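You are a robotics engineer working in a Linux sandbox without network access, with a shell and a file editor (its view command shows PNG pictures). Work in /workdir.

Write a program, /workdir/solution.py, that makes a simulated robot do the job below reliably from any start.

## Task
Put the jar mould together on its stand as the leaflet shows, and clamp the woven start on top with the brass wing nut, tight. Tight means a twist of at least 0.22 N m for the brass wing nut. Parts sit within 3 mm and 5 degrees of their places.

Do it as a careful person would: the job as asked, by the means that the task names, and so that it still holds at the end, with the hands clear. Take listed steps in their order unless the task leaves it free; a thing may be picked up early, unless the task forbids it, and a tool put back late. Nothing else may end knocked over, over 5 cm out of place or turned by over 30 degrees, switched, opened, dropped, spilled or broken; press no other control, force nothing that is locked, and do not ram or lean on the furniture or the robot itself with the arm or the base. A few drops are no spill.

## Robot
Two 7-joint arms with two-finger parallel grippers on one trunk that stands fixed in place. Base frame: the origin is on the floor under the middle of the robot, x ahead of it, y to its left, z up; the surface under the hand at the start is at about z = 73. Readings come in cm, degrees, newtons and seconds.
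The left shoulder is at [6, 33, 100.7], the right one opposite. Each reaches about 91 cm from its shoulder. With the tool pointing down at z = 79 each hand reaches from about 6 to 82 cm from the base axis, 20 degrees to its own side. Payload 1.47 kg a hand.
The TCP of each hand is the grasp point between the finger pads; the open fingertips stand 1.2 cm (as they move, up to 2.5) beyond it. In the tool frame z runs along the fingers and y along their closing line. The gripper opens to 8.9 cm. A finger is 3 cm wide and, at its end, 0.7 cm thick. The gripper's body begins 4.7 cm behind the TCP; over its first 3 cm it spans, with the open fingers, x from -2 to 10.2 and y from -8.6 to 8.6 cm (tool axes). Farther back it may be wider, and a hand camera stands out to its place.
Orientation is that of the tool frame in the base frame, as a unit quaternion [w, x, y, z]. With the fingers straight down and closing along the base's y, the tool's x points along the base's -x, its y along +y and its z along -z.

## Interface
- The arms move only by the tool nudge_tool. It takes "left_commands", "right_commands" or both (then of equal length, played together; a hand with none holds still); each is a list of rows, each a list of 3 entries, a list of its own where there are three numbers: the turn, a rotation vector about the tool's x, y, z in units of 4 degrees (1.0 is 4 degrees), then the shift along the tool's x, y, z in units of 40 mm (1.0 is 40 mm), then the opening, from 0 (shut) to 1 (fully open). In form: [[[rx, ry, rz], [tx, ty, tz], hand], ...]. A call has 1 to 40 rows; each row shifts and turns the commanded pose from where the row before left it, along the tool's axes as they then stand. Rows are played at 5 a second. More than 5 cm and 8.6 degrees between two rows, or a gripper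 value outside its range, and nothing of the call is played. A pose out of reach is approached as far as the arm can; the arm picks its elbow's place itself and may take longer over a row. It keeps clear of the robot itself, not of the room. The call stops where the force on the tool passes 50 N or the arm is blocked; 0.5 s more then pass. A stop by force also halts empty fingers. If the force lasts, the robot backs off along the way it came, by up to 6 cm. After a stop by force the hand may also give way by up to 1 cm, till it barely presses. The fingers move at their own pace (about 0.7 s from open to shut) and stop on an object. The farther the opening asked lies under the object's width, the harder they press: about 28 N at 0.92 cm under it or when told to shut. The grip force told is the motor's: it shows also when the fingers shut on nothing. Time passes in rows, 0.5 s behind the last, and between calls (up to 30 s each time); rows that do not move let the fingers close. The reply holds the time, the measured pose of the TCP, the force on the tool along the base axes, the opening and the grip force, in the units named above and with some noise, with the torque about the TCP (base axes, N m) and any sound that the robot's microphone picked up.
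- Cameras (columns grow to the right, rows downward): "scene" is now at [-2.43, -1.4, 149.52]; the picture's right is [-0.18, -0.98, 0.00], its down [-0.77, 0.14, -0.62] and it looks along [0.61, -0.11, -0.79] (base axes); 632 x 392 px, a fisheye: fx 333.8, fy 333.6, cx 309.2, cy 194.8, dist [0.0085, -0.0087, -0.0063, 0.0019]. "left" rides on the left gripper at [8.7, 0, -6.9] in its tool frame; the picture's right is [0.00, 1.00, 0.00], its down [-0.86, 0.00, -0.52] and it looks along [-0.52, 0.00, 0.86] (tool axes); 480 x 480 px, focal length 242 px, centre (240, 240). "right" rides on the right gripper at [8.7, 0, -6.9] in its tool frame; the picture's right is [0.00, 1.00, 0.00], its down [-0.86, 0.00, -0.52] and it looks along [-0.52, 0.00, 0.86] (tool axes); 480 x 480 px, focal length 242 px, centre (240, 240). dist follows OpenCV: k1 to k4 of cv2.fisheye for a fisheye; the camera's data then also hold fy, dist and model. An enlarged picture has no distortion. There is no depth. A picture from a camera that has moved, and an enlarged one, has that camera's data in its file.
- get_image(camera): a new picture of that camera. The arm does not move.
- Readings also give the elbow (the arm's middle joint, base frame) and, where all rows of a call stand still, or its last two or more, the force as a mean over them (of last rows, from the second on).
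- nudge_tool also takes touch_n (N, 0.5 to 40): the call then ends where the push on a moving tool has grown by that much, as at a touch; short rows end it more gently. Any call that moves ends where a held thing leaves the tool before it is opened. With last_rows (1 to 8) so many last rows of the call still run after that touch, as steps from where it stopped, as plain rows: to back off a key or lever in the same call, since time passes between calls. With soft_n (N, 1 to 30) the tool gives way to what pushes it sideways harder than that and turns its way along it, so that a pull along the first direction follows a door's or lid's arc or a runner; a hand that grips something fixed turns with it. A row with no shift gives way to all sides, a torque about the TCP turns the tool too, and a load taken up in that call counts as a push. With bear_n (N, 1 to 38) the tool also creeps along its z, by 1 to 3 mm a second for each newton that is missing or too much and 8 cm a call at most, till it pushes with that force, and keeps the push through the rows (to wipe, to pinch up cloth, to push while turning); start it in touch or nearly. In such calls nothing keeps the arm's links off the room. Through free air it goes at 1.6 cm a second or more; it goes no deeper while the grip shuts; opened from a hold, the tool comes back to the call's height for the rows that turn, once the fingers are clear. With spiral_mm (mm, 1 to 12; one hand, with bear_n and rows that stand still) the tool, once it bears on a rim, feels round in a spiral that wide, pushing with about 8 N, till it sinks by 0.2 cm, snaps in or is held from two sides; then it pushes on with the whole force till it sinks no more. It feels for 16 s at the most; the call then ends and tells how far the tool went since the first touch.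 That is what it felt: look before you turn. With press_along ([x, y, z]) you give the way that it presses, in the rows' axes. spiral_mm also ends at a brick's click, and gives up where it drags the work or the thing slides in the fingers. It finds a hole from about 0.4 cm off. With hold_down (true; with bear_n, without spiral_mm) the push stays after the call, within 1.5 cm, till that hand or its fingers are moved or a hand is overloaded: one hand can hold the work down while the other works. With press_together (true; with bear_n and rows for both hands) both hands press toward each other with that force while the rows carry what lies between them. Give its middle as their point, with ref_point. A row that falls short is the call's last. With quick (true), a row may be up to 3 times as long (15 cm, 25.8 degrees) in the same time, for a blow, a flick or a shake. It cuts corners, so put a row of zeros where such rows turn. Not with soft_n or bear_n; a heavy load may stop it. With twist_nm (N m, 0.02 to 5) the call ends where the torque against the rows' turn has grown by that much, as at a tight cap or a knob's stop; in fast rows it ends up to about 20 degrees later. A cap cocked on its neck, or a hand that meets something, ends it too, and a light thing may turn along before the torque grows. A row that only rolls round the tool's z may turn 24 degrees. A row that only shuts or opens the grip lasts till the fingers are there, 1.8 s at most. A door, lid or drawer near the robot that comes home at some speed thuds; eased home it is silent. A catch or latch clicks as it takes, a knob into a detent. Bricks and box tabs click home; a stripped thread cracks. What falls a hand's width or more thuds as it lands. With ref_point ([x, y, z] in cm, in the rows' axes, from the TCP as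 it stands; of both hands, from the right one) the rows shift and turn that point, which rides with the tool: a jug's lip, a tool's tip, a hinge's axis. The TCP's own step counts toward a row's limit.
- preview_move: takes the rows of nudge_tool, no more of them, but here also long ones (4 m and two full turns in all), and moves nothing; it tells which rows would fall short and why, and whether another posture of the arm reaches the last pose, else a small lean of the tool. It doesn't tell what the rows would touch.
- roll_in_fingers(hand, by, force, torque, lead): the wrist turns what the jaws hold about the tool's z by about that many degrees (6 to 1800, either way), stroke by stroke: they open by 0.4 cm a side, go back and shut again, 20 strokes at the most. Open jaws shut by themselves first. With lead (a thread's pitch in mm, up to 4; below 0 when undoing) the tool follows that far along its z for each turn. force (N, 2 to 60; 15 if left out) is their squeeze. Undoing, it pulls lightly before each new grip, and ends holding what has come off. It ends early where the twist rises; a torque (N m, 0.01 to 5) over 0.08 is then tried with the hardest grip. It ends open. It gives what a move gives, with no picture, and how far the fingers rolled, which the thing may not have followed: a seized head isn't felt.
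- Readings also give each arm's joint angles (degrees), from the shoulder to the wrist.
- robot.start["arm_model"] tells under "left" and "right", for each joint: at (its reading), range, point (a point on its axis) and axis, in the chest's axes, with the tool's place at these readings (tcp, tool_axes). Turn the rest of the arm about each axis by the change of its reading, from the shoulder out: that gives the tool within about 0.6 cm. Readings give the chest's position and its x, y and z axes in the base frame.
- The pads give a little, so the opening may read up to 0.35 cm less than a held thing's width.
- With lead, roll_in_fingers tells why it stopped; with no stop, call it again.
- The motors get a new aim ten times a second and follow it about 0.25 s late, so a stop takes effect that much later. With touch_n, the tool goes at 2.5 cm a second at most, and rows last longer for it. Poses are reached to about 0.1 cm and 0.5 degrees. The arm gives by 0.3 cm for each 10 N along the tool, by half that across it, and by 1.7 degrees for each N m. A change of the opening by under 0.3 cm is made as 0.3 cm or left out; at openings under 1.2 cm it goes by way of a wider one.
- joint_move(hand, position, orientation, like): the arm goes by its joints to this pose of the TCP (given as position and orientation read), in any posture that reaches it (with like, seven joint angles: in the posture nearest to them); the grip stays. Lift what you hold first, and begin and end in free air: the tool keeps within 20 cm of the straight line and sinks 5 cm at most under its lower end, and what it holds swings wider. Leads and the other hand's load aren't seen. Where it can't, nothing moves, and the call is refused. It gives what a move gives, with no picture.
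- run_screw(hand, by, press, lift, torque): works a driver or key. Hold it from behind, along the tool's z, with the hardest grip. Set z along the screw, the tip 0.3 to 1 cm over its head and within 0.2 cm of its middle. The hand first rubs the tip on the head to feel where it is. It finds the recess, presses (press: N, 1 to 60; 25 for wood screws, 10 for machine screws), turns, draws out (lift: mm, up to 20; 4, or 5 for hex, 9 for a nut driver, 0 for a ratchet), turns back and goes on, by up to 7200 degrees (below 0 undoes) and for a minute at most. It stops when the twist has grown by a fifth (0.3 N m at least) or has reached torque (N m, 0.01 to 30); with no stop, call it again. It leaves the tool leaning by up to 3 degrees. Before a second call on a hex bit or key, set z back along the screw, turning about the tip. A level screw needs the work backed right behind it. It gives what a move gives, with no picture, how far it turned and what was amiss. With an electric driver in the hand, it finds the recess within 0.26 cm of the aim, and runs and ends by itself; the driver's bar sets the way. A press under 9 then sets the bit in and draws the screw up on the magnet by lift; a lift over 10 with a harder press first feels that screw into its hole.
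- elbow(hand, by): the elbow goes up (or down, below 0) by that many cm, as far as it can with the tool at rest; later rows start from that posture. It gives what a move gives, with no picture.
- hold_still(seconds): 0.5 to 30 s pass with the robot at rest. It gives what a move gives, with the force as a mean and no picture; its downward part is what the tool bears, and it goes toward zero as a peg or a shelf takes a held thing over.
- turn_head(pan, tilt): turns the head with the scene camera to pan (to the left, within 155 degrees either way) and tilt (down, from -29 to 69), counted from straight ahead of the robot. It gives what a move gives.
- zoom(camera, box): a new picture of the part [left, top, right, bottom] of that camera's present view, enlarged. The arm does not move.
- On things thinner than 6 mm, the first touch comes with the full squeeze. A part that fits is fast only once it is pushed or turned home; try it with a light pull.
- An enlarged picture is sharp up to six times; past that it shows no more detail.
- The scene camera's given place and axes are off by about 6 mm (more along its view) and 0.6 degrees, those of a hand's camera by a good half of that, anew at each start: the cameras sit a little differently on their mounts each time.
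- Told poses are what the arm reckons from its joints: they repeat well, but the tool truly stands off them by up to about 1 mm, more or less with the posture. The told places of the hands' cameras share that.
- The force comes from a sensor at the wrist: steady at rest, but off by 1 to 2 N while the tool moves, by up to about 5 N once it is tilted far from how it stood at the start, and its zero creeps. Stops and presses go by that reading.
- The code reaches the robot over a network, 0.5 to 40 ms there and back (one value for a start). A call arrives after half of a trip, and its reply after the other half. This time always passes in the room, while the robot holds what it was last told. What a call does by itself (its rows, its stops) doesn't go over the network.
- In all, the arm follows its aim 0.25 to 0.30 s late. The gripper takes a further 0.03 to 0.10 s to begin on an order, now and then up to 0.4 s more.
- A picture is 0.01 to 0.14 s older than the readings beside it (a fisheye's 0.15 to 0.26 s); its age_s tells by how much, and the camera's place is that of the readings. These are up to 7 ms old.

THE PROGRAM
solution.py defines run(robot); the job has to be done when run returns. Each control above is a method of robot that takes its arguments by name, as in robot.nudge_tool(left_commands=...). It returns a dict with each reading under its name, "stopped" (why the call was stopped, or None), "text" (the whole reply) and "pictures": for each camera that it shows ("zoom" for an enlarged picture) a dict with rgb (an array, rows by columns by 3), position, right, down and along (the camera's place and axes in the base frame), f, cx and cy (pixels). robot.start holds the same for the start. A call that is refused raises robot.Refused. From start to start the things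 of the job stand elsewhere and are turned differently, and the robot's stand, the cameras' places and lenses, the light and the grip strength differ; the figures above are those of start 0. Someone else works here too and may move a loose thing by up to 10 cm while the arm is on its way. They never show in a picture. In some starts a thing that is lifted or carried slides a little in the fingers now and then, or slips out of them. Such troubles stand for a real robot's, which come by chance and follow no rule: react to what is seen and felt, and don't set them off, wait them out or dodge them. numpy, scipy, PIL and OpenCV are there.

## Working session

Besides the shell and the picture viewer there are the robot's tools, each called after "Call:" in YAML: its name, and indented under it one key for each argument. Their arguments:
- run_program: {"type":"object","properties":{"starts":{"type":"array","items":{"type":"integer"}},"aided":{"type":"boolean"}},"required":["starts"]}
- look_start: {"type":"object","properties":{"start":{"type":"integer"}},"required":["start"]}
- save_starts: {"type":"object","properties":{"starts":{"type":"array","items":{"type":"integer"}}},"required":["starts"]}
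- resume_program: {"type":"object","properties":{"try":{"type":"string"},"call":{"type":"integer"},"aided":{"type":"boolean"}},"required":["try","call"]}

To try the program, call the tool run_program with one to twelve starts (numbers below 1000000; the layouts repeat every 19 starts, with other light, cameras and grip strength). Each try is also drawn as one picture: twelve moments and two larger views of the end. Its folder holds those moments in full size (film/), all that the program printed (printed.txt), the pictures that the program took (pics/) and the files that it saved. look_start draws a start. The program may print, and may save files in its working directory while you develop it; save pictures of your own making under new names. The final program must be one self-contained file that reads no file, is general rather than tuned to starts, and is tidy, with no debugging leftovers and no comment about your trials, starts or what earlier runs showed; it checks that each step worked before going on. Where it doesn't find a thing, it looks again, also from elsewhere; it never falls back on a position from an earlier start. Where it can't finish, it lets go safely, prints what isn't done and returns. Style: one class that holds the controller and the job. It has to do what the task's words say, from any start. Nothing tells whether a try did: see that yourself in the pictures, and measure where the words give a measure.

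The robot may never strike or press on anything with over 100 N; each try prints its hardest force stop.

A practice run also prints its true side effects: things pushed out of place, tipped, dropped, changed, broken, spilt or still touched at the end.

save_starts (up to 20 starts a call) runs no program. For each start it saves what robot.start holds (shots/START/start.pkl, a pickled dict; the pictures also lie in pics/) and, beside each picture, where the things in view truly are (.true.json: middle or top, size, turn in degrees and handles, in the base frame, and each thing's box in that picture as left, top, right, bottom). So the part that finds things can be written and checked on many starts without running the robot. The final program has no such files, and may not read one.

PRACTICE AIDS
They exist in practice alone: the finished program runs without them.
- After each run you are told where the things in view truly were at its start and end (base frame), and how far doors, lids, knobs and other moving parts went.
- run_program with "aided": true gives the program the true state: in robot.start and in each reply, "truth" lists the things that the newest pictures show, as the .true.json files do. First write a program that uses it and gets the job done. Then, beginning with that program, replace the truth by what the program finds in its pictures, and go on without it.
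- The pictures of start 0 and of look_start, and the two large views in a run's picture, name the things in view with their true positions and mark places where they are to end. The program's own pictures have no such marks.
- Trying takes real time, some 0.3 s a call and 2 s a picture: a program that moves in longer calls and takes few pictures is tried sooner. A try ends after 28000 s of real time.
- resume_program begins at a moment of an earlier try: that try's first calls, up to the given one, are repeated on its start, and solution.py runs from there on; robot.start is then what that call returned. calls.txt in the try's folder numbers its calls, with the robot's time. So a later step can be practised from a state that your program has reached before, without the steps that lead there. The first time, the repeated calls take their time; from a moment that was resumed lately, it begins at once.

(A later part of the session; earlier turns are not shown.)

```bash
cd /workdir && sed -n 1,480p src/d_job.py
```

```text
# ---------------------------------------------------------------- the job

PARTS = (WIDE, NARROW, CORE, HOOP, DISC, NUT)
PLAIN = Record(way=[(0, 2.9)], slack=0.0, caught=0.9, spiral=np.inf)    # to the table or a rack
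PARK = {hand: pose((24, 50 * side, 112), 90 * side * Z) @ pose(turn=180 * Y)
        for hand, side in SIDE.items()}
PARK_JOINTS = [18, -57, -30, 125.5, -25.5, 106, -96]
EXTRA_MOVE = 2.2          # what it costs to set a part down on the way and take it anew
KIT_RADIUS = 58           # how far from the stand the kit is laid out
FAIR_FIT, GOOD_FIT, SURE_FIT = 0.45, 0.6, 0.8
# Offsets to try for a part that sticks: along the camera's view, where it is least sure, and across.
FEELING_ROUND = ((0, 0), (.2, 0), (-.2, 0), (0, .18), (0, -.18), (.4, 0), (-.4, 0), (.2, .2), (-.2, -.2))
MOST_TROUBLES = 25
TIGHT = 0.34              # N m, with a margin over what is asked


class MouldBuilder:
    """The controller and the job. A step that goes wrong raises RuntimeError."""

    def __init__(self, robot):
        self.robot, self.state = robot, robot.start
        self.errors = {camera: np.zeros(6) for camera in ('scene', *HANDS)}
        self.gaps = {hand: robot.start[hand + '_finger_gap'] for hand in HANDS}
        self.grips = {kind.name: list_grips(kind) for kind in PARTS}
        self.failures, self.pushed_at = [], []
        self.table = 73.0
        self.things, self.tiles, self.holes, self.seats = [], [], [], []
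        self.stand = self.area = self.held = self.lens = None
        self.tight = False

    # ------------------------------------------------------------ moving

    def call(self, control, **arguments):
        try:
            self.state = {**self.state, **getattr(self.robot, control)(**arguments)}
        except self.robot.Refused as refusal:
            raise RuntimeError(f'{control} was refused: {refusal}') from refusal
        if self.held:
            self.held.part.pose = self.tool(self.held.hand) @ self.held.at
        return self.state

    def tool(self, hand):
        w, x, y, z = self.state[hand + '_orientation']
        return frame(*Rotation.from_quat([x, y, z, w]).as_matrix().T, self.state[hand + '_position'])

    def gap(self, hand):
        return self.state[hand + '_finger_gap']

    def play(self, hand, rows, **options):
        """Plays rows and tells whether something stopped them."""
        for first in range(0, len(rows), 40):
            self.call('nudge_tool', **{hand + '_commands': rows[first:first + 40]}, **options)
            stopped = self.state['stopped'] or ''
            if self.held and ('left the tool' in stopped or self.gap(hand) < self.held.gap - 0.2):
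                self.lose_hold()
            if stopped:
                return True
        return False

    def lose_hold(self):
        part, self.held = self.held.part, None
        self.things = self.others(part)
        raise RuntimeError(f'the {part.kind.name} slipped out of the fingers')

    def follow(self, hand, poses, step, turn, **options):
        rows = rows_through(self.tool(hand), poses, self.gaps[hand] / FULL_GAP, step, turn)
        return self.play(hand, rows, **options)

    def feel(self, hand, shift, touch, step=0.5):
        """Shifts the tool slowly and tells whether it touched something."""
        return self.follow(hand, [moved(self.tool(hand), shift)], step, 4, touch_n=touch)

    def rest(self, hand, **options):
        self.play(hand, [[[0, 0, 0], [0, 0, 0], self.gaps[hand] / FULL_GAP]] * 3, **options)

    def bearing_down(self, hand, force):
        return {'bear_n': force, 'press_along': (-self.tool(hand)[2, :3]).tolist()}

    def set_gap(self, hand, gap):
        gap = float(np.clip(gap, 0, FULL_GAP))
        if gap != self.gaps[hand]:
            self.gaps[hand] = gap
            self.rest(hand)

    def settle(self, hand, goal):
        """A short move that brings the tool, or the origin of what it holds, exactly to its place."""
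        point = self.held.at[:3, 3] if self.held else np.zeros(3)
        touched = self.follow(hand, [goal], 0.5, 2, touch_n=6)
        for _ in range(2):
            miss = (apply(goal, point) - apply(self.tool(hand), point)).round(1)
            if miss.any() and not touched:
                touched = self.feel(hand, miss, 6)
        if touched or norm(apply(goal, point) - apply(self.tool(hand), point)) > 0.3:
            raise RuntimeError(f'the {hand} hand is kept from its place')

    def others(self, *excepted):
        return [thing for thing in self.things if all(thing is not one for one in excepted)]

    def maps(self, *excepted):
        return height_maps(self.others(*excepted), self.table)

    def in_reach(self, hand, goals):
        """Whether the arm can go through these tool poses, one after the other."""
        marks = coordinates(hand, np.array([self.tool(hand), *goals]))
        poses = tool_at(hand, np.vstack([between(a, b, 14) for a, b in zip(marks, marks[1:])]))
        rows = rows_through(self.tool(hand), poses, self.gaps[hand] / FULL_GAP, 40, 120)
        try:
            return 'every row is in reach' in self.robot.preview_move(
                **{hand + '_commands': rows[:40]})['text']
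        except self.robot.Refused:
            return False

    def travel(self, hand, goal):
        """Takes the hand and its load to a tool pose, round whatever is in the way."""
        load = apply(self.held.at, self.held.part.kind.cloud) if self.held else np.zeros((0, 3))
        maps = self.maps(self.held and self.held.part)
        route = find_route(maps, hand, self.tool(hand), goal, self.gap(hand), load)
        if route is None:
            raise RuntimeError(f'there is no free way for the {hand} hand')
        stopped = self.follow(hand, route, 3, 8)
        if stopped or norm((self.tool(hand) - goal)[:3, 3]) > 1.5:
            raise RuntimeError(f'the {hand} hand did not get through')

    def park(self, hand):
        """Takes an arm out of the way and out of the head's view."""
        if np.allclose(self.state[hand + '_joint angles'], PARK_JOINTS, atol=12):
            return
        if self.stand:
            with suppress(RuntimeError):
                self.travel(hand, PARK[hand])
        if not np.allclose(self.state[hand + '_joint angles'], PARK_JOINTS, atol=12):
            rise = 106 - self.tool(hand)[2, 3]
            if rise > 0:
                self.feel(hand, rise * Z, 10)
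            x, y, z, w = Rotation.from_matrix(PARK[hand][:3, :3]).as_quat().tolist()
            self.call('joint_move', hand=hand, position=PARK[hand][:3, 3].tolist(),
                      orientation=[w, x, y, z], like=PARK_JOINTS)

    def make_room_for(self, hand):
        """Parks the other arm, and this one as well if its shoulder has wound up towards its end."""
        self.park(HANDS[hand == 'left'])
        if abs(self.state[hand + '_joint angles'][0]) > 115:
            self.park(hand)

    # ------------------------------------------------------------ looking

    def zoom(self, camera, pixel, half, size):
        left, top = np.clip(pixel - half, 0, np.subtract(size, 2 * half)).astype(int).tolist()
        box = [left, top, left + 2 * half, top + 2 * half]
        return self.call('zoom', camera=camera, box=box)['pictures']['zoom']

    def scene_view(self, point, half=95):
        """An enlarged picture from the head's camera, so many of its pixels round a point."""
        lens, mount = self.lens, camera_pose(self.lens)
        matrix = np.array([[lens['f'], 0, lens['cx']], [0, lens['fy'], lens['cy']], [0, 0, 1]])
        pixel = cv2.fisheye.projectPoints(apply(inv(mount), point).reshape(1, 1, 3), np.zeros(3),
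                                          np.zeros(3), matrix, np.array(lens['dist']))[0].ravel()
        picture = self.zoom('scene', pixel, half, lens['rgb'].shape[1::-1])
        return make_view(picture, 'scene', mount, self.errors['scene'], [])

    def hand_view(self, hand, points, margin=1.0):
        """An enlarged picture from a hand's camera that takes in these points."""
        local = apply(inv(self.tool(hand) @ HAND_CAMERA), points)
        depth = local[:, 2:].clip(2)
        pixels, spare = 240 + 242 * local[:, :2] / depth, 242 * margin / depth
        low, high = (pixels - spare).min(0).clip(0, 480), (pixels + spare).max(0).clip(0, 480)
        picture = self.zoom(hand, (low + high) / 2, int(max(40, *(high - low) / 2)), (480, 480))
        return make_view(picture, hand, camera_pose(picture), self.errors[hand],
                         finger_things(self.tool(hand), self.gap(hand)))

    def look_at(self, hand, thing, margin=1.0):
        return self.hand_view(hand, apply(thing.pose, thing.kind.cloud), margin)

    def refit(self, thing, views, shift, turn, axes=np.eye(4)):
        """Corrects a thing's pose by about so much and tells how well the views bear it out."""
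        prior, results = belief(thing, shift, turn, axes), []
        slid = match(thing.kind, [thing.pose], views[0], self.others(thing), 2 * np.max(shift))
        shares = 0.1, 0.05, 0.025, 0.012, 0.012
        for thing.pose, first in [(prior.pose, 0), (prior.pose, 2)] + [(T, 1) for _, T in slid]:
            fit([prior], views, self.things, shares[first:])
            results.append((np.mean([quality(thing, view, self.things, 0.7) for view in views]), thing.pose))
        goodness, thing.pose = max(results, key=lambda result: result[0])
        return goodness

    def survey(self):
        """Parks the arms and pictures the table with the head's camera."""
        for hand in HANDS:
            self.park(hand)
        self.call('turn_head', pan=0, tilt=52)
        self.lens = self.call('get_image', camera='scene')['pictures']['scene']
        self.tiles = [self.scene_view((55, y, self.table + 3)) for y in (-48, -12, 24)]

    def viewpoints(self, hand, thing, away):
        """The tool poses from which a hand's camera sees a thing from so far, with their costs."""
        turns = np.array([pose(turn=azimuth * Z) @ pose(turn=(180 - tilt) * Y)
                          for azimuth in range(0, 360, 15) for tilt in (-30, -15, 0, 15, 30)])
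        tools = moved(turns, centre_of(thing) - apply(turns, apply(HAND_CAMERA, away * Z)))
        costs = strain(hand, tools, 2.0)
        costs[~is_free(self.maps(), 3, hand, tools, finger_points(FULL_GAP, 0))] = np.inf
        tools, costs = tools[np.isfinite(costs)], costs[np.isfinite(costs)]
        points = apply(thing.pose, thing.kind.skin[::8])
        seen = [in_sight(thing, points, eye, self.things).mean()
                for eye in apply(tools, HAND_CAMERA[:3, 3])]
        return tools, costs + 8 * (1 - np.array(seen))

    def go_round(self, hand, thing, away, count):
        """Takes a hand's camera to up to so many unlike viewpoints on a thing, pausing at each."""
        self.make_room_for(hand)
        tools, costs = self.viewpoints(hand, thing, away)
        unlike = np.full(len(tools), 100.0)
        for _ in range(3 * count):
            if not count or not np.isfinite(costs).any():
                return
            way = distance(coordinates(hand, tools), coordinates(hand, self.tool(hand)))
            best = np.argmin(0.5 * costs + way / 40 - unlike / 25)
            costs[best] = np.inf
            if self.in_reach(hand, [tools[best]]):
                self.travel(hand, tools[best])
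                unlike = np.minimum(unlike, angle_between(tools[:, :3, 0], tools[best, :3, 0])
                                    + angle_between(tools[:, :3, 2], tools[best, :3, 2]))
                count -= 1
                yield

    # ------------------------------------------------------------ finding things

    def search(self, kind, views, poses, others, floor=None, places=None, within=None):
        """Likely poses of a kind, on a floor or on whatever is there, by quality; the best first."""
        height = np.mean([apply(T, kind.centre)[2] for T in poses])
        maps, found = height_maps(others, self.table), []
        for view in views:
            points = places or [
                ray_point(view, spot, floor + height) if floor else landing(view, spot, maps, height)
                for spot in coloured_spots(kind, view, others, self.area, 7)]
            here = [np.append(point[:2], floor or max(point[2] - height, self.table))
                    for point in points if most_central(views, point) is view]
            found += sightings(kind, view, others, here, poses, within or 0.5 * kind.radius + 2.5)
        return sorted(found, key=lambda f: -f[0])

    def add(self, kind, T):
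        self.things.append(Record(kind=kind, pose=T))
        return self.things[-1]

    def all_of(self, *kinds):
        return [thing for thing in self.things if any(thing.kind is kind for kind in kinds)]

    def find_laid_out(self, kind, places=None, within=None, views=None):
        """Finds a thing that stands as the kit is laid out; None if there is none."""
        found = self.search(kind, views or self.tiles, resting_poses(kind, [Z], 15), self.things,
                            self.table + kind.foot, places, within)
        return self.add(kind, found[0][1]) if found and found[0][0] > FAIR_FIT else None

    def find_kit(self):
        """Finds the stand, the racks with their staves and what else is in plain view."""
        self.things, self.stand = [], None
        places, bare = bare_table(self.tiles, self.table)
        if bare.sum() < 500:
            raise RuntimeError('the table is not in view')
        self.area = whole_table = solid(np.vstack([places[bare] - Z, places[bare] + Z]))
        stand = self.find_laid_out(STAND)
        if not stand:
            raise RuntimeError('the stand is not in view')
        near = places[bare & (norm(places - centre_of(stand), axis=-1) < KIT_RADIUS)]
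        self.area = solid(np.vstack([near - Z, near + Z]))
        racks = []
        for kind in (NARROW, WIDE):
            staves = [centre_of(stave) for _ in range(3) if (stave := self.find_laid_out(kind))]
            racks.append(staves and self.find_laid_out(RACK, [np.mean(staves, 0)], 17 - 5 * len(staves)))
        if not all(racks):
            raise RuntimeError('the racks are not in view')
        leftward = centre_of(racks[1]) - centre_of(racks[0])
        stand.pose = max(twins(STAND, stand.pose), key=lambda T: T[:3, 1] @ leftward)
        behind = apply(stand.pose, (25, 0, 10))
        self.find_laid_out(LEAFLET, [behind], 20, [self.scene_view(behind, 190)])
        self.stand = stand
        self.find_laid_out(CORE)
        self.find_laid_out(HOOP)
        if disc := self.find_laid_out(DISC):
            self.find_laid_out(BOARD, [centre_of(disc)], 6)
        self.area = whole_table

    def feel_table(self, hand):
        """Measures the table's height with the shut fingertips."""
        maps = self.maps()
        tools = np.array([pose(spot + (tip_reach(0) + 1.5) * Z, roll * Z) @ pose(turn=180 * Y)
                          for spot in self.free_spots(4, maps) for roll in range(0, 360, 30)])
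        costs = strain(hand, tools, 2.0) + distance(coordinates(hand, tools),
                                                    coordinates(hand, self.tool(hand))) / 40
        costs += 9 * ~is_free(maps, 1, hand, tools, finger_points(0, 0))
        self.set_gap(hand, 0)
        self.travel(hand, tools[costs.argmin()])
        if not self.feel(hand, -3 * Z, 2.5, 0.2):
            raise RuntimeError('the table is not felt where it is seen')
        self.table = self.tool(hand)[2, 3] - tip_reach(0)
        self.feel(hand, 1.5 * Z, 10)

    def calibrate(self):
        """Corrects all cameras and all poses together, from several looks at the same things."""
        views, leaflets = list(self.tiles), self.all_of(LEAFLET)
        known = self.others(*leaflets)
        for hand in HANDS:
            self.set_gap(hand, FULL_GAP)
            for _ in self.go_round(hand, self.stand, 33, 4):
                wide, close = (self.look_at(hand, self.stand, margin) for margin in (99, 1))
                line_up(wide, known)
                fixed = [belief(thing, 0.001, 0.001) for thing in known]
                fit(fixed, [wide], self.things, (0.2, 0.1, 0.05), wobble=2)
                close.nudge += wide.nudge
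                views += [wide, close]
        cameras = {view.camera for view in views}
        self.level(known)
        fit([belief(thing, (3, 3, 0.3), (0.2, 0.2, 5)) for thing in known], views, self.things,
            (0.1, 0.07, 0.05, 0.025), 0.06, cameras)
        if min(quality(self.stand, view, self.things) for view in views[-1:len(self.tiles):-2]) < 0.4:
            raise RuntimeError('the looks at the stand do not agree')
        self.table = self.stand.pose[2, 3] - STAND.foot
        self.feel_table(hand)
        self.level(known)
        fit([belief(thing, (1, 1, 0.005), (0.1, 0.1, 5)) for thing in known], views, self.things,
            (0.05, 0.025, 0.012, 0.012), 0.06, cameras)
        self.level(leaflets)
        fit([belief(leaflet, (3, 3, 0.01), (0.01, 0.01, 10)) for leaflet in leaflets], views, self.things,
            (0.2, 0.2, 0.1, 0.05, 0.025))
        self.holes = [stave.pose[:3, 3] for stave in self.all_of(WIDE, NARROW)]
        for disc in self.all_of(DISC):
            self.add(PEG, pose(disc.pose[:3, 3]))
        return views

    def level(self, things):
        """Sets things upright at the heights at which the kit is laid out."""
        for thing in things:
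            T = turned(thing.pose, turn_between(np.eye(4), with_up(thing.pose[:3, 2])), centre_of(thing))
            thing.pose = moved(T, (self.table + thing.kind.foot - T[2, 3]) * Z)

    def rate(self, part, views, maps):
        """Fits a part's pose to the views; 0 if it cannot lie so, else how well the best two agree."""
        fit([belief(part, 1, 10)], views, self.things, (0.15, 0.1, 0.05, 0.025, 0.012))
        cloud = apply(part.pose, part.kind.cloud)
        if (cloud[:, 2].min() < self.table - 1 or clashes(part, self.others(part))
                or room(maps, 0, cloud).min() > 2):
            return 0.0
        return np.mean(sorted(quality(part, view, self.things) for view in views)[-2:])

    def explain(self, part, views):
        """Tries ever more unusual poses until one suits the views; tells how well the best does."""
        kind, others, maps, centre = part.kind, self.others(part), self.maps(part), centre_of(part)
        pairs = [(views[-1], views[-2]), (views[-2], views[-1])]
        ranking = [(self.rate(part, views, maps), part.pose)]
        for stage in range(4):
            for view, other_view in pairs if ranking[0][0] < 0.92 else ():
                if stage:
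                    guesses = [guess for _, T in ranking[:4 - stage]
                               for guess in match(kind, tipped(kind, T), view, others, 1.5)[:2]]
                else:
                    poses = resting_poses(kind, kind.rests, 15)
                    guesses = self.search(kind, [view], poses, others, places=[centre])[:4]
                    guesses += [guess for guess in self.search(kind, [view], poses, others)
                                if norm(apply(guess[1], kind.centre) - centre) < 2 * kind.radius + 4][:2]
                for _, T in guesses:
                    for part.pose in (T, in_depth(kind, T, view, other_view, others)):
                        ranking.append((self.rate(part, views, maps), part.pose))
                ranking.sort(key=lambda entry: -entry[0])
            if not 0.3 < ranking[0][0] < SURE_FIT:
                break
        goodness, part.pose = ranking[0]
        return goodness

    def inspect(self, part):
        """Looks at a part from several sides and works out how it lies; forgets it if it is not there."""
        hand = min(HANDS, key=lambda hand: norm(SHOULDER[hand] - centre_of(part)))
        self.set_gap(hand, FULL_GAP)
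        views, goodness = [], 0
        for _ in self.go_round(hand, part, 2 * part.kind.radius + 18, 4):
            views.append(self.hand_view(hand, centre_of(part)[None], part.kind.radius + 4))
            if len(views) > 1:
                goodness = self.explain(part, views)
                if not 0.3 < goodness < SURE_FIT:
                    break
        if goodness < GOOD_FIT:
            self.things = self.others(part)
        elif self.ground(part):
            self.refit(part, views, (0.3, 0.3, 0.01), (0.2, 0.2, 3))
        return goodness >= GOOD_FIT

    def ground(self, part):
        """Sets a part's pose down on what it stands on, and level if it nearly is; tells if it could."""
        T, axis = part.pose, part.pose[:3, 2] * np.sign(part.pose[2, 2])
        if angle_between(axis, Z) < 7:
            T = turned(T, turn_between(np.eye(4), with_up(axis)), centre_of(part))
        height = room(self.maps(part), 0, apply(T, part.kind.corners)).min() + LEEWAYS[0][1]
        if abs(height) < 0.45:
            part.pose = moved(T, -height * Z)
        return abs(height) < 0.45

    def outlooks(self):
        """Sets of views that between them cover the table: the head's first, then the hands'."""
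        yield self.tiles
        yield [self.scene_view((x, y, self.table)) for x, y in (
            (30, -40), (30, 10), (55, 60), (55, -80))]
        for x, y in ((0, 0), (15, 22), (15, -22), (-14, 22), (-14, -22), (5, 45), (5, -45)):
            spot = Record(kind=DISC, pose=moved(self.stand.pose, (x, y, -2)))
            hand = min(HANDS, key=lambda hand: norm(SHOULDER[hand] - centre_of(spot)))
            self.set_gap(hand, FULL_GAP)
            for _ in self.go_round(hand, spot, 32, 2):
                yield [self.look_at(hand, spot, 99)]

    def locate(self, kind):
        """Finds a part that may lie anywhere and any way up."""
        poses = resting_poses(kind, kind.rests, 15)
        for views in self.outlooks():
            tried = []
            for goodness, T in self.search(kind, views, poses, self.things):
                centre = apply(T, kind.centre)
                least = 0.3 if norm(centre - centre_of(self.stand)) < KIT_RADIUS else GOOD_FIT
                if goodness > least and len(tried) < 2 and all(norm(centre - c) > 4 for c in tried):
                    tried.append(centre)
                    part = self.add(kind, T)
                    if self.inspect(part):
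                        return part
        raise RuntimeError(f'the {kind.name} is nowhere to be seen')

    def find_missing(self):
        """Looks for the parts whose places are not known, so that no route runs into them."""
        for kind in PARTS:
            with suppress(RuntimeError):
                for _ in range(sum(seat.kind is kind for seat in self.seats) - len(self.all_of(kind))):
                    self.locate(kind)

    def check_parts(self, parts, views):
        """Inspects those of the parts that should be in plain view and are not seen where they were."""
        for part in parts:
            others, qualities = self.others(part), []
            for view in views:
                if outline(part, view, others, 100).share > 0.35:
                    trial = Record(kind=part.kind, pose=part.pose)
                    fit([belief(trial, 0.1, 1)], [view], others, (0.025, 0.012))
                    qualities.append(quality(trial, view, others, 0.3))
            if max(qualities, default=1) < 0.5:
                self.inspect(part)

    def check_mould(self):
        """Looks from two sides whether the seated parts are still in their places."""
        seated = [part for part in self.all_of(*PARTS) if self.is_seated(part)]
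        hand = min(HANDS, key=lambda hand: norm(self.tool(hand)[:3, 3] - centre_of(self.stand)))
        if seated:
            self.set_gap(hand, FULL_GAP)
            self.check_parts(seated, [self.look_at(hand, self.stand)
                                      for _ in self.go_round(hand, self.stand, 30, 2)])

    def take_stock(self):
        self.survey()
        self.check_parts(self.all_of(*PARTS), self.tiles)

    # ------------------------------------------------------------ planning

    def lay_out_seats(self):
        """The parts' places on the stand, in the leaflet's order."""
        places = [(kind, pose(SOCKET_RADIUS * heading(angle), angle * Z))
                  for kind, angles in ((WIDE, (270, 30, 150)), (NARROW, (90, 330, 210)))
                  for angle in angles]
        places += [(kind, pose(z * Z)) for kind, z in (
            (CORE, 0), (HOOP, 10), (DISC, 11.75), (NUT, 12.95))]
        self.seats = [Record(kind=kind, pose=self.stand.pose @ T) for kind, T in places]

    def sits(self, part, seat):
        off = (part.pose - seat.pose)[:3, 3]
        if part.kind is NUT:
            return norm(off[:2]) < 0.5 and -1.5 < off[2] < 0.4 and part.pose[2, 2] > 0.99
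        axes = (2, 0) if part.kind.symmetry == 1 else (2,)
        return (norm(off) < 0.45
                and all(angle_between(part.pose[:3, i], seat.pose[:3, i]) < 4.5 for i in axes))

    def is_seated(self, part):
        return any(self.sits(part, seat) for seat in self.seats if seat.kind is part.kind)

    def open_seats(self):
        return [seat for seat in self.seats
                if not any(self.sits(part, seat) for part in self.all_of(seat.kind))]

    def free_spots(self, radius, maps):
```

```bash
cd /workdir && sed -n 481,930p src/d_job.py
```

```text
        """A few bare places on the table, in front of the stand if it may be."""
        places, bare = bare_table(self.tiles, self.table)
        near = norm(places - centre_of(self.stand), axis=-1) < KIT_RADIUS - 8
        empty = (bare & near & (room(maps, 1, places) > -1)).astype(np.uint8)
        room_around = cv2.distanceTransform(empty, cv2.DIST_L2, 5)
        spots = places[room_around >= min(radius + 3, room_around.max())]
        wishes = apply(self.stand.pose, [(-14, -15, 0), (-14, 0, 0), (-14, 15, 0)])
        return spots[np.unique(norm(spots - wishes[:, None], axis=2).argmin(1))]

    def rests(self, part, maps):
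        """Poses in which a part can be set down on the way, by place and twin."""
        kind, spots = part.kind, self.free_spots(part.kind.radius, maps)
        if kind.symmetry > 1:
            shelves = [apply(rack.pose, y * Y) for rack in self.all_of(RACK) for y in (-4.7, 4.7)]
            poses = [pose(spot, a * Z) for spot in [*spots, *shelves * (kind is NUT)]
                     for a in range(0, 360 // kind.symmetry, 30)]
            if kind is NUT:
                poses += [self.stand.pose @ pose(2.15 * heading(a) + 12.05 * Z, (a + 90) * Z)
                          for a in range(0, 360, 30)]
        else:
            free = [hole for hole in self.holes if (room(maps, 0, hole + ring(4.5, 0.5)) > 0).all()]
            poses = [pose(hole, a * Z) for hole in free for a in range(0, 360, 30)]
        up = part.pose[2, :3]
        ups = [*kind.lying] + [up] * all(angle_between(up, other) > 15 for other in (Z, *kind.lying))
        poses += [moved(T, spot - apply(T, kind.centre) * (1, 1, 0))
                  for spot in spots for T in resting_poses(kind, ups, 30)]
        return np.array([twins(kind, T)[::1 + kind.symmetry // 12] for T in poses])

    def moves(self, part, seat):
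        """The moves that take a part to its seat or to a rest on the way there, the best first."""
        kind, grips, maps = part.kind, self.grips[part.kind.name], self.maps(part)
        starts, goals = twins(kind, part.pose), twins(kind, seat.pose)
        if kind is NUT:
            goals = twins(DISC, seat.pose)
        own, picks, puts, found = {}, {}, {}, []

        def offer(hand, ends, poses, manner):
            costs = own[hand] + picks[hand].min(1) + ends.min(1)
            found.extend((costs[i], hand, i, poses[ends[i].argmin()], manner)
                         for i in best_of_groups(grips, costs))

        for hand in HANDS:
            own[hand] = grips.cost + sum(
                (grips.group == group) + 1.0 * (abs(grips.group - group) < 200)
                for failed, by, group in self.failures if failed is kind and by == hand)
            picks[hand] = grip_costs(maps, hand, grips, starts, PLAIN)
            puts[hand] = grip_costs(maps, hand, grips, goals, kind)
            if kind is NUT:
                roll = coordinates(hand, goals @ grips.tool[:, None])[..., 5]
                puts[hand][~grips.plain[:, None] | (roll > -100)] = np.inf
            offer(hand, puts[hand], goals, kind)
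        rests = self.rests(part, maps)
        if min((f[0] for f in found), default=np.inf) > EXTRA_MOVE + 2:
            stays = {hand: grip_costs(maps, hand, grips, rests.reshape(-1, 4, 4), PLAIN)
                     .reshape(-1, *rests.shape[:2]) for hand in HANDS}
            places = apply(rests[:, 0], kind.centre)
            extra = EXTRA_MOVE + sum(norm(places - centre_of(end), axis=1) for end in (part, seat)) / 40
            onward = np.full(len(rests), np.inf)
            for hand in HANDS * 2:
                stay = stays[hand].min(2)
                ends = own[hand] + np.minimum(puts[hand].min(1), (stay + onward).min(1))
                onward = np.minimum(onward, extra + (ends[:, None] + stay).min(0))
            for hand in HANDS:
                offer(hand, (stays[hand] + onward[:, None]).reshape(len(grips.cost), -1),
                      rests.reshape(-1, 4, 4), PLAIN)
        return [Record(cost=cost, hand=hand, start=starts[picks[hand][i].argmin()], goal=goal,
                       manner=manner, grip=Record(**{key: row[i] for key, row in vars(grips).items()}))
                for cost, hand, i, goal, manner in sorted(found, key=lambda f: f[0])]

    def slides(self, part, maps):
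        """Pushes that a part is free to follow, each with a point on its line and the pose it leads to.

        A long part may also be pushed near one end, which turns it.
        """
        centre, cloud = centre_of(part), apply(part.pose, part.kind.cloud)
        least = min(room(maps, 0, cloud).min(), 0) - 0.3
        for way in ring(1, 0, range(0, 360, 20)):
            across = np.cross(Z, way)
            for lever in (0, -1, 1) if np.ptp(cloud @ across) > 9 else (0,):
                for length in range(1, 13):
                    shift = length * way * (1 - 0.45 * abs(lever))
                    end = moved(turned(part.pose, -7 * lever * length * Z, centre), shift)
                    if (room(maps, 0, apply(end, part.kind.cloud)).min() < least
                            or not self.on_table(centre + shift + 8 * way)):
                        break
                    if length % 3 == 0:
                        yield Record(through=centre + 3.5 * lever * across, shift=length * way, end=end)

    def on_table(self, point):
        return inside(self.area, np.append(point[:2], self.table))

    def fingertip_places(self, part, slide, maps):
        """Where the fingertips can start a push, on the part or behind it, and their idle way."""
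        way, cloud = unit(slide.shift), apply(part.pose, part.kind.cloud) - slide.through
        cloud = cloud[abs(cloud @ np.cross(Z, way)) < 1.5]
        top = slide.through + cloud[abs(cloud @ way) < 1.5, 2].max(initial=0) * Z
        yield top, 0 * way
        for idle in (1, 3):
            behind = slide.through + way * ((cloud @ way).min() - idle - 0.6)
            behind[2] -= room(maps, 0, behind)
            if behind[2] < top[2] - 0.3 and self.on_table(behind - 2 * way):
                yield behind, idle * way

    def drags(self, part):
        """Ways to slide a part with the shut fingertips to where it can be gripped; the best first."""
        maps, everything, grips = self.maps(part), self.maps(), self.grips[part.kind.name]
        slides, fingers, found = list(self.slides(part, maps)), finger_points(0, 0), []
        ends = np.reshape([slide.end for slide in slides], (-1, 4, 4))
        gains = np.min([(grip_costs(maps, hand, grips, ends, PLAIN) + grips.cost[:, None]).min(0)
                        for hand in HANDS], axis=0).clip(0, 12)
        spots = self.free_spots(part.kind.radius, maps)
        gains += 0.3 * norm(apply(ends, part.kind.centre)[:, None] - spots, axis=2).min(1)
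        leans = [0 * Z, *(lean for tilt in (20, 40) for lean in ring(tilt, 0, range(0, 360, 45)))]
        turns = np.array([pose(turn=lean) @ pose(turn=roll * Z) @ pose(turn=180 * Y)
                          for lean in leans for roll in range(0, 360, 45)])
        for i in gains.argsort()[:30]:
            for tip, idle in self.fingertip_places(part, slides[i], maps):
                tools = moved(turns, tip + 0.6 * Z - apply(turns, tip_reach(0) * Z))
                cost = gains[i] + 5 * (not idle.any()) + 3 * sum(norm(tip - t) < 2 for t in self.pushed_at)
                for hand in HANDS:
                    costs = np.where(is_free(everything, 0, hand, tools, fingers), cost, np.inf)
                    for share in np.linspace(0, 1, 4):
                        T = moved(tools, share * (slides[i].shift + idle))
                        costs += np.where(is_free(maps, 0, hand, T, fingers), strain(hand, T) / 4, np.inf)
                    if np.isfinite(costs).any():
                        found.append(Record(cost=costs.min(), hand=hand, shift=slides[i].shift + idle,
                                            tip=tip, end=ends[i], tool=moved(tools[costs.argmin()], 1.5 * Z)))
        return sorted(found, key=lambda drag: drag.cost)

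    # ------------------------------------------------------------ handling

    def grasp(self, hand, part, grip, width, aim):
        self.set_gap(hand, aim)
        if self.state[hand + '_grip_force'] < 10:
            self.set_gap(hand, aim - 0.35)
        if not -0.25 < self.gap(hand) - width < 0.3 or self.state[hand + '_grip_force'] < 8:
            raise RuntimeError(f'the fingers did not get the {part.kind.name}')
        self.held = Record(hand=hand, part=part, grip=grip, gap=self.gap(hand), origin=part.pose,
                           at=inv(self.tool(hand)) @ part.pose)

    def pick(self, hand, part, grip):
        """Takes a part and lifts it clear."""
        back = pose(-(grip.depth + STAND_OFF) * Z)
        self.set_gap(hand, grip.gap)
        self.travel(hand, part.pose @ grip.tool @ back)
        if self.refit(part, [self.look_at(hand, part)], (0.5, 0.5, 0.03), (0.5, 0.5, 4)) < GOOD_FIT:
            self.things = self.others(part)
            raise RuntimeError(f'the {part.kind.name} is not where it was')
        grasp = part.pose @ grip.tool
        self.settle(hand, grasp @ back)
        if self.feel(hand, (grasp - self.tool(hand))[:3, 3], 4):
            if norm((grasp - self.tool(hand))[:3, 3]) > 0.4:
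                raise RuntimeError(f'the fingers met something on their way to the {part.kind.name}')
            self.feel(hand, 0.2 * Z, 10)
        self.grasp(hand, part, grip, grip.width, grip.width - grip.squeeze)
        self.held.at[1, 3] = inv(grip.tool)[1, 3]
        if self.feel(hand, lift_from(self.maps(part), part) * Z, 12):
            raise RuntimeError(f'the {part.kind.name} does not come free')
        self.check_hold()

    def check_hold(self):
        """Looks how the part sits in the fingers now: it may have slid, or swung between the pads."""
        hand, part, before = self.held.hand, self.held.part, self.held.part.pose
        tool = self.tool(hand)
        best = self.refit(part, [self.look_at(hand, part)], (0.4, 0.03, 0.4), (1, 5, 1), tool), part.pose
        if best[0] < SURE_FIT:
            view, pads = self.look_at(hand, part, 0.6 * part.kind.radius), apply(tool, 1.2 * Z)
            guesses = [(moved(before, -drop * Z), 0.05 + drop / 15) for drop in (0, 0.6, 1.2)]
            if best[0] < GOOD_FIT:
                swung = [turned(before, angle * tool[:3, 1], pads) for angle in range(-84, 85, 6)]
                guesses += [(T, 0.2) for _, T in match(part.kind, swung, view, self.others(part), 0.7)[:3]]
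            for part.pose, doubt in guesses:
                goodness = self.refit(part, [view], (0.4, 0.1, 0.4), (3, 5, 3), tool) - doubt
                best = max(best, (goodness, part.pose), key=lambda entry: entry[0])
        goodness, part.pose = best
        self.held.at = inv(tool) @ part.pose
        if goodness < FAIR_FIT:
            raise RuntimeError(f'the {part.kind.name} is not as it was in the fingers')

    def seeming_offset(self, hand, point):
        """How far off a point on the stand looks from where the hand is, by the stand and the mould."""
        view = self.hand_view(hand, point + np.vstack([ring(3.5, 0), 1.5 * Z]), 0.5)
        told = eye_of(view)
        seated = [part for part in self.all_of(WIDE, NARROW, CORE, HOOP) if self.is_seated(part)]
        beliefs = [belief(part, (0.1, 0.1, 0.03), 0.5) for part in seated]
        fit([belief(self.stand, 0.001, 0.001), *beliefs], [view], self.things,
            (0.025, 0.012, 0.006, 0.006), wobble=0.1)
        for prior in beliefs:
            prior.thing.pose = prior.pose
        return apply(told @ inv(eye_of(view)), point) - point

    def put(self, goal, manner):
        """Carries the part to a pose and lowers it by touch, feeling round if it stops too high."""
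        hand, part, held = self.held.hand, self.held.part, self.held
        stations = [moved(goal, offset_from(goal, offset)) for offset in manner.way]
        self.travel(hand, stations[0] @ inv(held.at))
        self.check_hold()
        if manner is not PLAIN:
            landmark = goal[:3, 3] + (13 * Z if manner is CORE else 0)
            offset = self.seeming_offset(hand, landmark)
            goal, *stations = (moved(T, offset) for T in (goal, *stations))
        for station in stations[:-1]:
            self.settle(hand, station @ inv(held.at))
        maps = self.maps(part)
        sideways = unit(np.cross(Z, centre_of(part) - (self.tool(hand) @ HAND_CAMERA)[:3, 3]))
        for ahead, aside in FEELING_ROUND:
            shift = ahead * np.cross(sideways, Z) + aside * sideways
            self.settle(hand, moved(stations[-1], shift) @ inv(held.at))
            heights = np.arange(0, manner.slack + 0.05, 0.1)
            tools = np.array([moved(goal, z * Z) @ inv(held.at) for z in heights])
            blocked = ~is_free(maps, 0, hand, tools, finger_points(held.grip.gap, held.grip.width))
            lowest = max(heights[blocked & (heights > 0.15)], default=-0.4)
            self.feel(hand, (goal[2, 3] + lowest - part.pose[2, 3]) * Z, 3.5, 0.3)
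            if manner.spiral < (part.pose - goal)[2, 3] < manner.caught + 0.8:
                self.rest(hand, spiral_mm=5, **self.bearing_down(hand, 4))
            if (part.pose - goal)[2, 3] < manner.caught or 'it sank' in (self.state['stopped'] or ''):
                return
            self.feel(hand, (stations[-1] - part.pose)[2, 3] * Z, 12)
            self.check_hold()
        raise RuntimeError(f'the {part.kind.name} does not go into its place')

    def release(self):
        """Opens the fingers and draws them back."""
        held, self.held = self.held, None
        self.set_gap(held.hand, held.grip.gap)
        self.feel(held.hand, -(held.grip.depth + STAND_OFF) * self.tool(held.hand)[:3, 2], 8)

    def drag(self, part):
        """Draws a part that no grip can reach towards the open table."""
        for drag in self.drags(part)[:10]:
            hand = drag.hand
            self.make_room_for(hand)
            if self.in_reach(hand, [drag.tool, moved(drag.tool, drag.shift - 2 * Z)]):
                break
        else:
            raise RuntimeError(f'no hand can get at the {part.kind.name}')
        self.pushed_at.append(drag.tip)
        self.set_gap(hand, 0)
        self.travel(hand, drag.tool)
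        if not self.feel(hand, -3.2 * Z, 2.5, 0.3):
            raise RuntimeError(f'the fingertips touch nothing at the {part.kind.name}')
        self.follow(hand, [moved(self.tool(hand), drag.shift)], 0.6, 4, touch_n=15,
                    **self.bearing_down(hand, 3))
        self.feel(hand, 6 * Z, 10)
        part.pose = drag.end
        self.inspect(part)

    def set_aside(self):
        """Puts what is held back where it came from or, failing that, down on the open table."""
        hand, part = self.held.hand, self.held.part
        self.feel(hand, lift_from(self.maps(part), part) * Z, 12)
        try:
            self.put(self.held.origin, PLAIN)
        except RuntimeError:
            if not self.held:
                return
            self.put_anywhere()
        self.release()
        self.inspect(part)

    def put_anywhere(self):
        """Lowers what is held until it touches, over a bare place if the hand can get to one."""
        hand, part, maps = self.held.hand, self.held.part, self.maps(self.held.part)
        spots = self.free_spots(part.kind.radius, maps) + (part.kind.radius + 2) * Z
        tools = np.array([moved(turned(self.tool(hand), angle * Z, centre_of(part)), spot - centre_of(part))
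                          for spot in spots for angle in range(0, 360, 30)])
        costs = strain(hand, tools) + distance(coordinates(hand, tools),
                                               coordinates(hand, self.tool(hand))) / 20
        costs[~is_free(maps, 1, hand, tools, finger_points(FULL_GAP, 0))] = np.inf
        for tool in tools[costs.argsort()[:5]]:
            try:
                self.travel(hand, tool)
                break
            except RuntimeError:
                if not self.held:
                    raise
        self.feel(hand, (self.table - self.tool(hand)[2, 3]) * Z, 3)

    def can_make(self, move, part):
        """Whether there is a way for a move, and the arm can follow it."""
        maps, grip = self.maps(part), move.grip
        gate = moved(move.goal, offset_from(move.goal, move.manner.way[0]))
        lifted = moved(move.start, lift_from(maps, part) * Z)
        route = find_route(maps, move.hand, lifted @ grip.tool, gate @ grip.tool, grip.width,
                           apply(inv(grip.tool), part.kind.cloud))
        if route is None:
            return False
        self.make_room_for(move.hand)
        return self.in_reach(move.hand, [move.start @ grip.tool, *route[::4], move.goal @ grip.tool])

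    def bring(self, part, seat):
        """Takes a part to its seat, or one move nearer to it."""
        move = next((move for move in self.moves(part, seat)[:25] if self.can_make(move, part)), None)
        if not move:
            return self.drag(part)
        self.failures.append((part.kind, move.hand, move.grip.group))
        part.pose = move.start
        self.pick(move.hand, part, move.grip)
        self.put(move.goal, move.manner)
        if move.manner is NUT:
            self.turn_nut(move.hand, ref_point=self.held.at[:3, 3].tolist())
        self.release()
        if move.manner is not NUT:
            part.pose = move.goal
        spread = (0.3, 2) if move.manner is PLAIN else ((0.1, 0.1, 0.3), 0.7)
        goodness = self.refit(part, [self.look_at(move.hand, part)], *spread)
        if goodness >= (SURE_FIT if move.manner is PLAIN else GOOD_FIT):
            self.failures.pop()
        elif not self.inspect(part):
            raise RuntimeError(f'the {part.kind.name} is not where it was put')
        if self.sits(part, seat) and move.manner is not NUT:
            part.pose = move.goal

    # ------------------------------------------------------------ the wing nut

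    def roll(self, hand, angle, step, **options):
        """Rolls the tool about its own axis; a positive angle tightens a nut."""
        count = int(np.ceil(abs(angle) / step))
        row = [[0, 0, angle / count / 4], [0, 0, 0], self.gaps[hand] / FULL_GAP]
        return self.play(hand, [row] * count, **options)

    def turn_nut(self, hand, **options):
        """Turns the held nut as far as the wrist can, under a light push; tells whether it bound."""
        angle = 120 - coordinates(hand, self.tool(hand))[5]
        return self.roll(hand, angle, 10, bear_n=3, twist_nm=0.1, **options)

    def twist(self, hand):
        self.rest(hand)
        return self.state[hand + '_wrist_torque'][2]

    def pull_tight(self, hand, zero):
        """Turns the nut on by small steps while it resists; tells whether it has come tight."""
        for step in range(18):
            self.roll(hand, 2, 1)
            twist = self.twist(hand) - zero
            if twist > TIGHT:
                return True
            if twist < 0.015 * (step - 4):
                break
        return False

    def wing_grasp(self, hand, nut, centre):
        """The upright tool pose on the nut's wings from which the wrist can make half a turn."""
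        along = unit(nut.pose[:3, 0] * (1, 1, 0))
        at = np.append(centre[:2], nut.pose[2, 3] + 1.35 + tip_reach(0.4))
        tools = np.array([frame(x, np.cross(-Z, x), -Z, at) for x in (along, -along)])
        return tools[abs(coordinates(hand, tools)[:, 5] + 60).argmin()]

    def tighten(self):
        """Runs the nut down in half turns and tightens it by the wrist's torque reading."""
        nut, = self.all_of(NUT)
        centre = self.stand.pose[:3, 3]
        hand = min(HANDS, key=lambda hand: strain(hand, self.wing_grasp(hand, nut, centre))
                   + 0.01 * norm(self.tool(hand)[:3, 3] - centre))
        self.make_room_for(hand)
        self.set_gap(hand, 5.9)
        self.travel(hand, moved(self.wing_grasp(hand, nut, centre), 2.5 * Z))
        if self.refit(nut, [self.look_at(hand, nut)], 0.2, (0.3, 0.3, 15)) < FAIR_FIT:
            self.things = self.others(nut)
            raise RuntimeError('the wing nut is not on the rod')
        centre, top = nut.pose[:3, 3], nut.pose[2, 3]
        grip = Record(gap=2.5, depth=1.0)
        for stroke in range(24):
            self.settle(hand, self.wing_grasp(hand, nut, centre))
            zero = self.twist(hand)
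            self.grasp(hand, nut, grip, 0.4, 0)
            if self.turn_nut(hand):
                self.tight = self.pull_tight(hand, zero)
            if self.tight:
                self.release()
                self.refit(nut, [self.look_at(hand, nut)], 0.3, (0.3, 0.3, 5))
                return
            if stroke > 5 and top - nut.pose[2, 3] < 0.03 * stroke:
                self.release()
                raise RuntimeError('the wing nut does not take the thread')
            self.held = None
            self.set_gap(hand, 5.9)
            self.roll(hand, -180, 20)
        raise RuntimeError('the wing nut does not come tight')

    # ------------------------------------------------------------ the whole

    def assemble(self):
        """Seats the parts in the leaflet's order; of like parts, one that has fallen goes first."""
        for _ in range(30):
            seats = self.open_seats()
            if not seats:
                return
            seat = seats[0]
            loose = [part for part in self.all_of(seat.kind) if not self.is_seated(part)]
            self.bring(min(loose or [self.locate(seat.kind)],
                           key=lambda part: norm(centre_of(part) - centre_of(seat))
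                           + 50 * (part.pose[2, 2] > 0.9)), seat)
            if seat.kind is HOOP:
                self.check_mould()
        raise RuntimeError('the parts do not stay in their places')

    def back_off(self):
        """Sets down what is held and raises the hands."""
        if self.held:
            with suppress(RuntimeError):
                self.set_aside()
        for hand in HANDS:
            tool = self.tool(hand)
            if tool[2, 3] < self.table + 22:
                self.set_gap(hand, max(self.gaps[hand], self.gap(hand) + 1))
                self.feel(hand, -3 * tool[:3, 2], 8)
                self.feel(hand, (self.table + 22 - self.tool(hand)[2, 3]) * Z, 8)

    def attempt(self):
        """Looks how things stand and does what is left of the job."""
        if self.seats:
            self.take_stock()
        else:
            self.survey()
            self.find_kit()
            self.calibrate()
            self.lay_out_seats()
        if not self.tight:
            self.check_mould()
            self.find_missing()
            self.assemble()
            self.tighten()
            self.take_stock()

    def do_job(self):
        troubles = []
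        while len(troubles) < MOST_TROUBLES and troubles[-5:] != troubles[-1:] * 5 or not troubles:
            try:
                self.attempt()
                break
            except RuntimeError as trouble:
                troubles.append(str(trouble))
                print(f'Trouble: {trouble}.')
                with suppress(RuntimeError):
                    self.back_off()
        for hand in HANDS:
            with suppress(RuntimeError):
                self.park(hand)
        left = [f'{seat.kind.name} not seen in its place' for seat in self.open_seats()]
        left += ['wing nut not tight'] * (not self.tight) + ['nothing put together'] * (not self.seats)
        print('Not done: ' + ', '.join(left) if left else 'The mould is together and the wing nut is tight.')


def run(robot):
    MouldBuilder(robot).do_job()
```

```bash
cd /workdir && cat src/z_debug.py lg.sh lg2.sh sub.py
```

```text
FORCE = {'wing nut':2}
from collections import Counter
import time as _time, pickle as _pickle
_log = open('log.txt', 'w')
def log(*a):
    print(*a, file=_log, flush=True)
def _draw(v, things, k=1):
    im = np.ascontiguousarray(v.rgb[..., ::-1]).copy()
    for t in things:
        for u, w in outline(t, v, [x for x in _B.things if x.pose is not t.pose], 500).pixels: im[int(round(w)), int(round(u))] = (255, 255, 0)
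    return im
_make_view = make_view
def make_view(picture, *a):
    v = _make_view(picture, *a); v.rgb = picture['rgb']; return v
def _p(T):
    f = lambda v, n: ','.join('%g' % (round(x, n) + 0) for x in v)
    return '(%s) ' % f(T[:3, 3], 2) + ('yaw%.0f' % np.degrees(np.arctan2(T[1, 0], T[0, 0])) if T[2, 2] > .998 else 'z(%s) x(%s)' % (f(T[:3, 2], 2), f(T[:3, 0], 2)))
_NAMES = {'wide stave': 'wide', 'narrow stave': 'narrow', 'core': 'core', 'hoop': 'neck hoop', 'woven start': 'woven jar', 'wing nut': 'wing nut'}
class Debug(MouldBuilder):
    n = 0; calls = 0; quiet = False
    def t(self): return '[%d %.0fs]' % (self.calls, self.state['time'])
    def call(self, control, **kw):
        self.calls += 1
        r = super().call(control, **kw)
        if r.get('stopped'):
            h = 'left' if 'left_commands' in kw else 'right'
            log('     stop', self.t(), r['stopped'][11:60].replace(' hand): the force on the tool', ''), r[h + '_finger_gap'], self.held.part.pose[:3, 3].round(2) if self.held else r[h + '_position'])
        for l in r['text'].split('\n'):
            if 'out of reach' in l: h = l.split()[0]; log('     SHORT', self.t(), h, l[l.index('('):][:90], r[h + '_position'], r[h + '_joint angles'], r[h + '_elbow'])
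        if 'sound' in r['text'] or 'hear' in r['text']: log('     SOUND', self.t(), [l for l in r['text'].split('\n') if 'sound' in l or 'hear' in l])
        if r.get('truth') and r['truth'] is not getattr(self, 'truth', None):
            self.truth = r['truth']; self.seen = getattr(self, 'seen', {})
            for t in self.truth:
                if any(k in t['name'] for k in ('core', 'neck hoop', 'woven jar', 'wing nut')):
                    old = self.seen.get(t['name']); self.seen[t['name']] = t['centre']
                    if old and norm(np.subtract(old, t['centre'])) > 1 and not (self.held and _NAMES[self.held.part.kind.name] in t['name']): log('     MOVED', self.t(), t['name'], old, t['centre'], t['tilt'])
        return r
    def in_reach(self, hand, goals):
        self.calls += 1
        ok = super().in_reach(hand, goals)
        if not ok: log('     not in reach', hand, coordinates(hand, np.array(goals)).round(2).tolist())
        return ok
    def true(self, thing):
        c = [t for t in getattr(self, 'truth', []) if _NAMES.get(thing.kind.name, '?') in t['name']]
        if not c: return ''
        t = min(c, key=lambda t: norm(t['centre'] - centre_of(thing)))
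        return 'TRUE %s yaw %s tilt %s' % (t['centre'], t['yaw'], t['tilt'])
    def save(self, tag, views, things):
        self.n += 1
        cv2.imwrite('d%03d_%s.jpg' % (self.n, tag), np.hstack([cv2.resize(_draw(v, things), (480, 480)) for v in views]))
        return 'd%03d' % self.n
    def refit(self, thing, views, *a):
        b = thing.pose; q = super().refit(thing, views, *a)
        if not self.quiet:
            log('   refit', self.t(), self.save(thing.kind.name[:4], views, [thing]), 'q %.2f' % q, 'd', (centre_of(thing) - apply(b, thing.kind.centre)).round(2), turn_between(b, thing.pose).round(1), 'at', thing.pose[:3, 3].round(2), self.true(thing))
        return q
    def hand_view(self, *a):
        self.last_views = getattr(self, 'last_views', [])[-1:] + [super().hand_view(*a)]
        return self.last_views[-1]
    def inspect(self, part):
        self.quiet = True; b = part.pose; self.dump()
        try: ok = super().inspect(part)
        finally: self.quiet = False
        log(' inspect', self.t(), part.kind.name, ok, self.save('insp', self.last_views, [part]), [round(float(quality(part, v, self.things)), 2) for v in self.last_views], getattr(self, 'explained', ''), 'from', b[:3, 3].round(0), 'to', _p(part.pose), self.true(part)); self.explained = ''
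        return ok
    def explain(self, part, views):
        t = _time.process_time(); q = super().explain(part, views); self.explained = getattr(self, 'explained', '') + ' %.2f/%.0fs' % (q, _time.process_time() - t); return q
    def calibrate(self):
        views = super().calibrate()
        self.dump(); log('calibrated', self.t(), {k: e.round(2).tolist() for k, e in self.errors.items()}, 'table %.2f' % self.table, 'nudges', np.abs([v.nudge for v in views]).max(0).round(2))
        log('   ', ' | '.join('%s %s' % (t.kind.name[:4], t.pose[:3, 3].round(2).tolist()) for t in self.things), 'yaw', turn_between(np.eye(4), self.stand.pose).round(2))
        cv2.imwrite('calib.jpg', np.vstack([np.hstack([_draw(v, self.things) for v in views[3 + k::2]]) for k in (0, 1)]))
    def seeming_offset(self, hand, point):
        d = super().seeming_offset(hand, point); log('   offset', d.round(2), self.save('stand', self.last_views[-1:], [self.stand] + [p for p in self.all_of(*PARTS) if self.is_seated(p)])); return d
    def moves(self, part, seat):
        m = super().moves(part, seat); self.last_moves = m; return m
    def pick(self, hand, part, grip):
        m = self.last_pick = [m for m in self.last_moves if m.grip is grip][0]
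        log('PICK', self.t(), part.kind.name, hand, 'group', grip.group, 'depth %.2f cost %.1f' % (grip.depth, m.cost), _p(part.pose), '->', 'REST' if m.manner is PLAIN else 'seat', _p(m.goal), 'j', [round(j) for j in self.state[hand + '_joint angles'][:3]])
        super().pick(hand, part, grip); log('   held gap', self.held.gap, self.state[hand + '_grip_force'])
    def put(self, goal, manner):
        super().put(goal, manner); log('   put', self.t(), (self.held.part.pose - goal)[:3, 3].round(2), self.state[self.held.hand + '_wrist_force'])
    def twist(self, hand):
        t = super().twist(hand); log('     twist', t, self.tool(hand)[:3, 3], self.gap(hand), self.state[hand + '_wrist_force'], self.state[hand + '_joint angles'][6]); return t
    def dump(self):
        _pickle.dump(dict(things=[(t.kind.name, t.pose) for t in self.things], errors=self.errors, table=self.table, holes=self.holes, area=self.area and self.area.corners, failures=[(k.name, h, g) for k, h, g in self.failures]), open('state%d.pkl' % self.calls, 'wb'))
    def drag(self, part):
        d = self.drags(part); log('DRAG', self.t(), part.kind.name, _p(part.pose), len(d), d and (d[0].hand, round(d[0].cost, 1), d[0].shift.round(1), _p(d[0].tool))); self.dump()
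        super().drag(part)
    def grasp(self, hand, *a):
        try: super().grasp(hand, *a)
        except RuntimeError: log('     gap', self.gap(hand), self.state[hand + '_grip_force'], self.tool(hand)[:3, 3]); raise
    def set_aside(self):
        log('SET ASIDE', self.t()); super().set_aside()
    rng = None; dropped = None
    def travel(self, hand, goal):
        if FORCE and self.held and self.last_pick.manner is not PLAIN:
            if self.rng is None: self.rng = np.random.default_rng(int(abs(self.errors['left'][0]) * 1e6)); self.dropped = Counter()
            key = (self.held.part.kind.name, len(self.open_seats()))
            if self.dropped[key] < FORCE.get(key[0], 0):
                self.dropped[key] += 1; self.drop_at = self.rng.uniform(0.03, 1)
        super().travel(hand, goal)
    drop_at = None
    def play(self, hand, rows, **options):
        if self.drop_at is not None:
            k = int(self.drop_at * len(rows)); self.drop_at = None; gap = self.held.grip.gap + 1
            rows = rows[:k] + [[r[0], r[1], min(1, gap / FULL_GAP)] for r in rows[k:k + 3]]; self.gaps[hand] = min(gap, FULL_GAP)
            super().play(hand, rows, **options); log('FORCED DROP', self.t(), k, _p(self.held.part.pose)); self.lose_hold()
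        return super().play(hand, rows, **options)
    def back_off(self):
        import sys, traceback
        log('BACK OFF', self.t()); self.dump(); super().back_off()
def run(robot):
    global _B, print
    _print = print
    def print(*a, **k):
        if 'file' not in k: log('##', *a)
        _print(*a, **k)
    _B = Debug(robot); t = _time.process_time()
    _B.do_job(); log('END', _B.t(), 'cpu %.0f' % (_time.process_time() - t))
#!/bin/bash
# lg.sh rundir from-pattern lines
sed -n "/$2/,\$p" runs/$1/log.txt | sed 's/   */ /g; s/\. /./g; s/\[ /[/g' | cut -c1-${4:-200} | head -${3:-100}
#!/bin/bash
./lg.sh $1 "$2" 900 ${4:-190} | grep -v "held gap\|offset\|^ put\|BACK OFF\|twist" | awk '/refit/{ if ($0 ~ /q (0\.[789]|1\.)/) next } {print}' | sed 's/ TRUE / T/; s/ stave//; s/np.float64//; s/ [0-9]*s\]/]/; s/Trouble: //' | head -${3:-100}
def sub(f,a,b,n=1):
    f={'a':'src/a_models.py','b':'src/b_vision.py','c':'src/c_arm.py','d':'src/d_job.py','z':'src/z_debug.py'}.get(f,f)
    s=open(f).read(); assert s.count(a)==n,(f,a,s.count(a)); open(f,'w').write(s.replace(a,b))
def between(f,a,b,new):
    f={'a':'src/a_models.py','b':'src/b_vision.py','c':'src/c_arm.py','d':'src/d_job.py','z':'src/z_debug.py'}.get(f,f)
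    s=open(f).read(); assert s.count(a)==1,(f,a,s.count(a)); i=s.index(a); j=s.index(b,i+1) if b else len(s)
    open(f,'w').write(s[:i]+new+s[j:])
```

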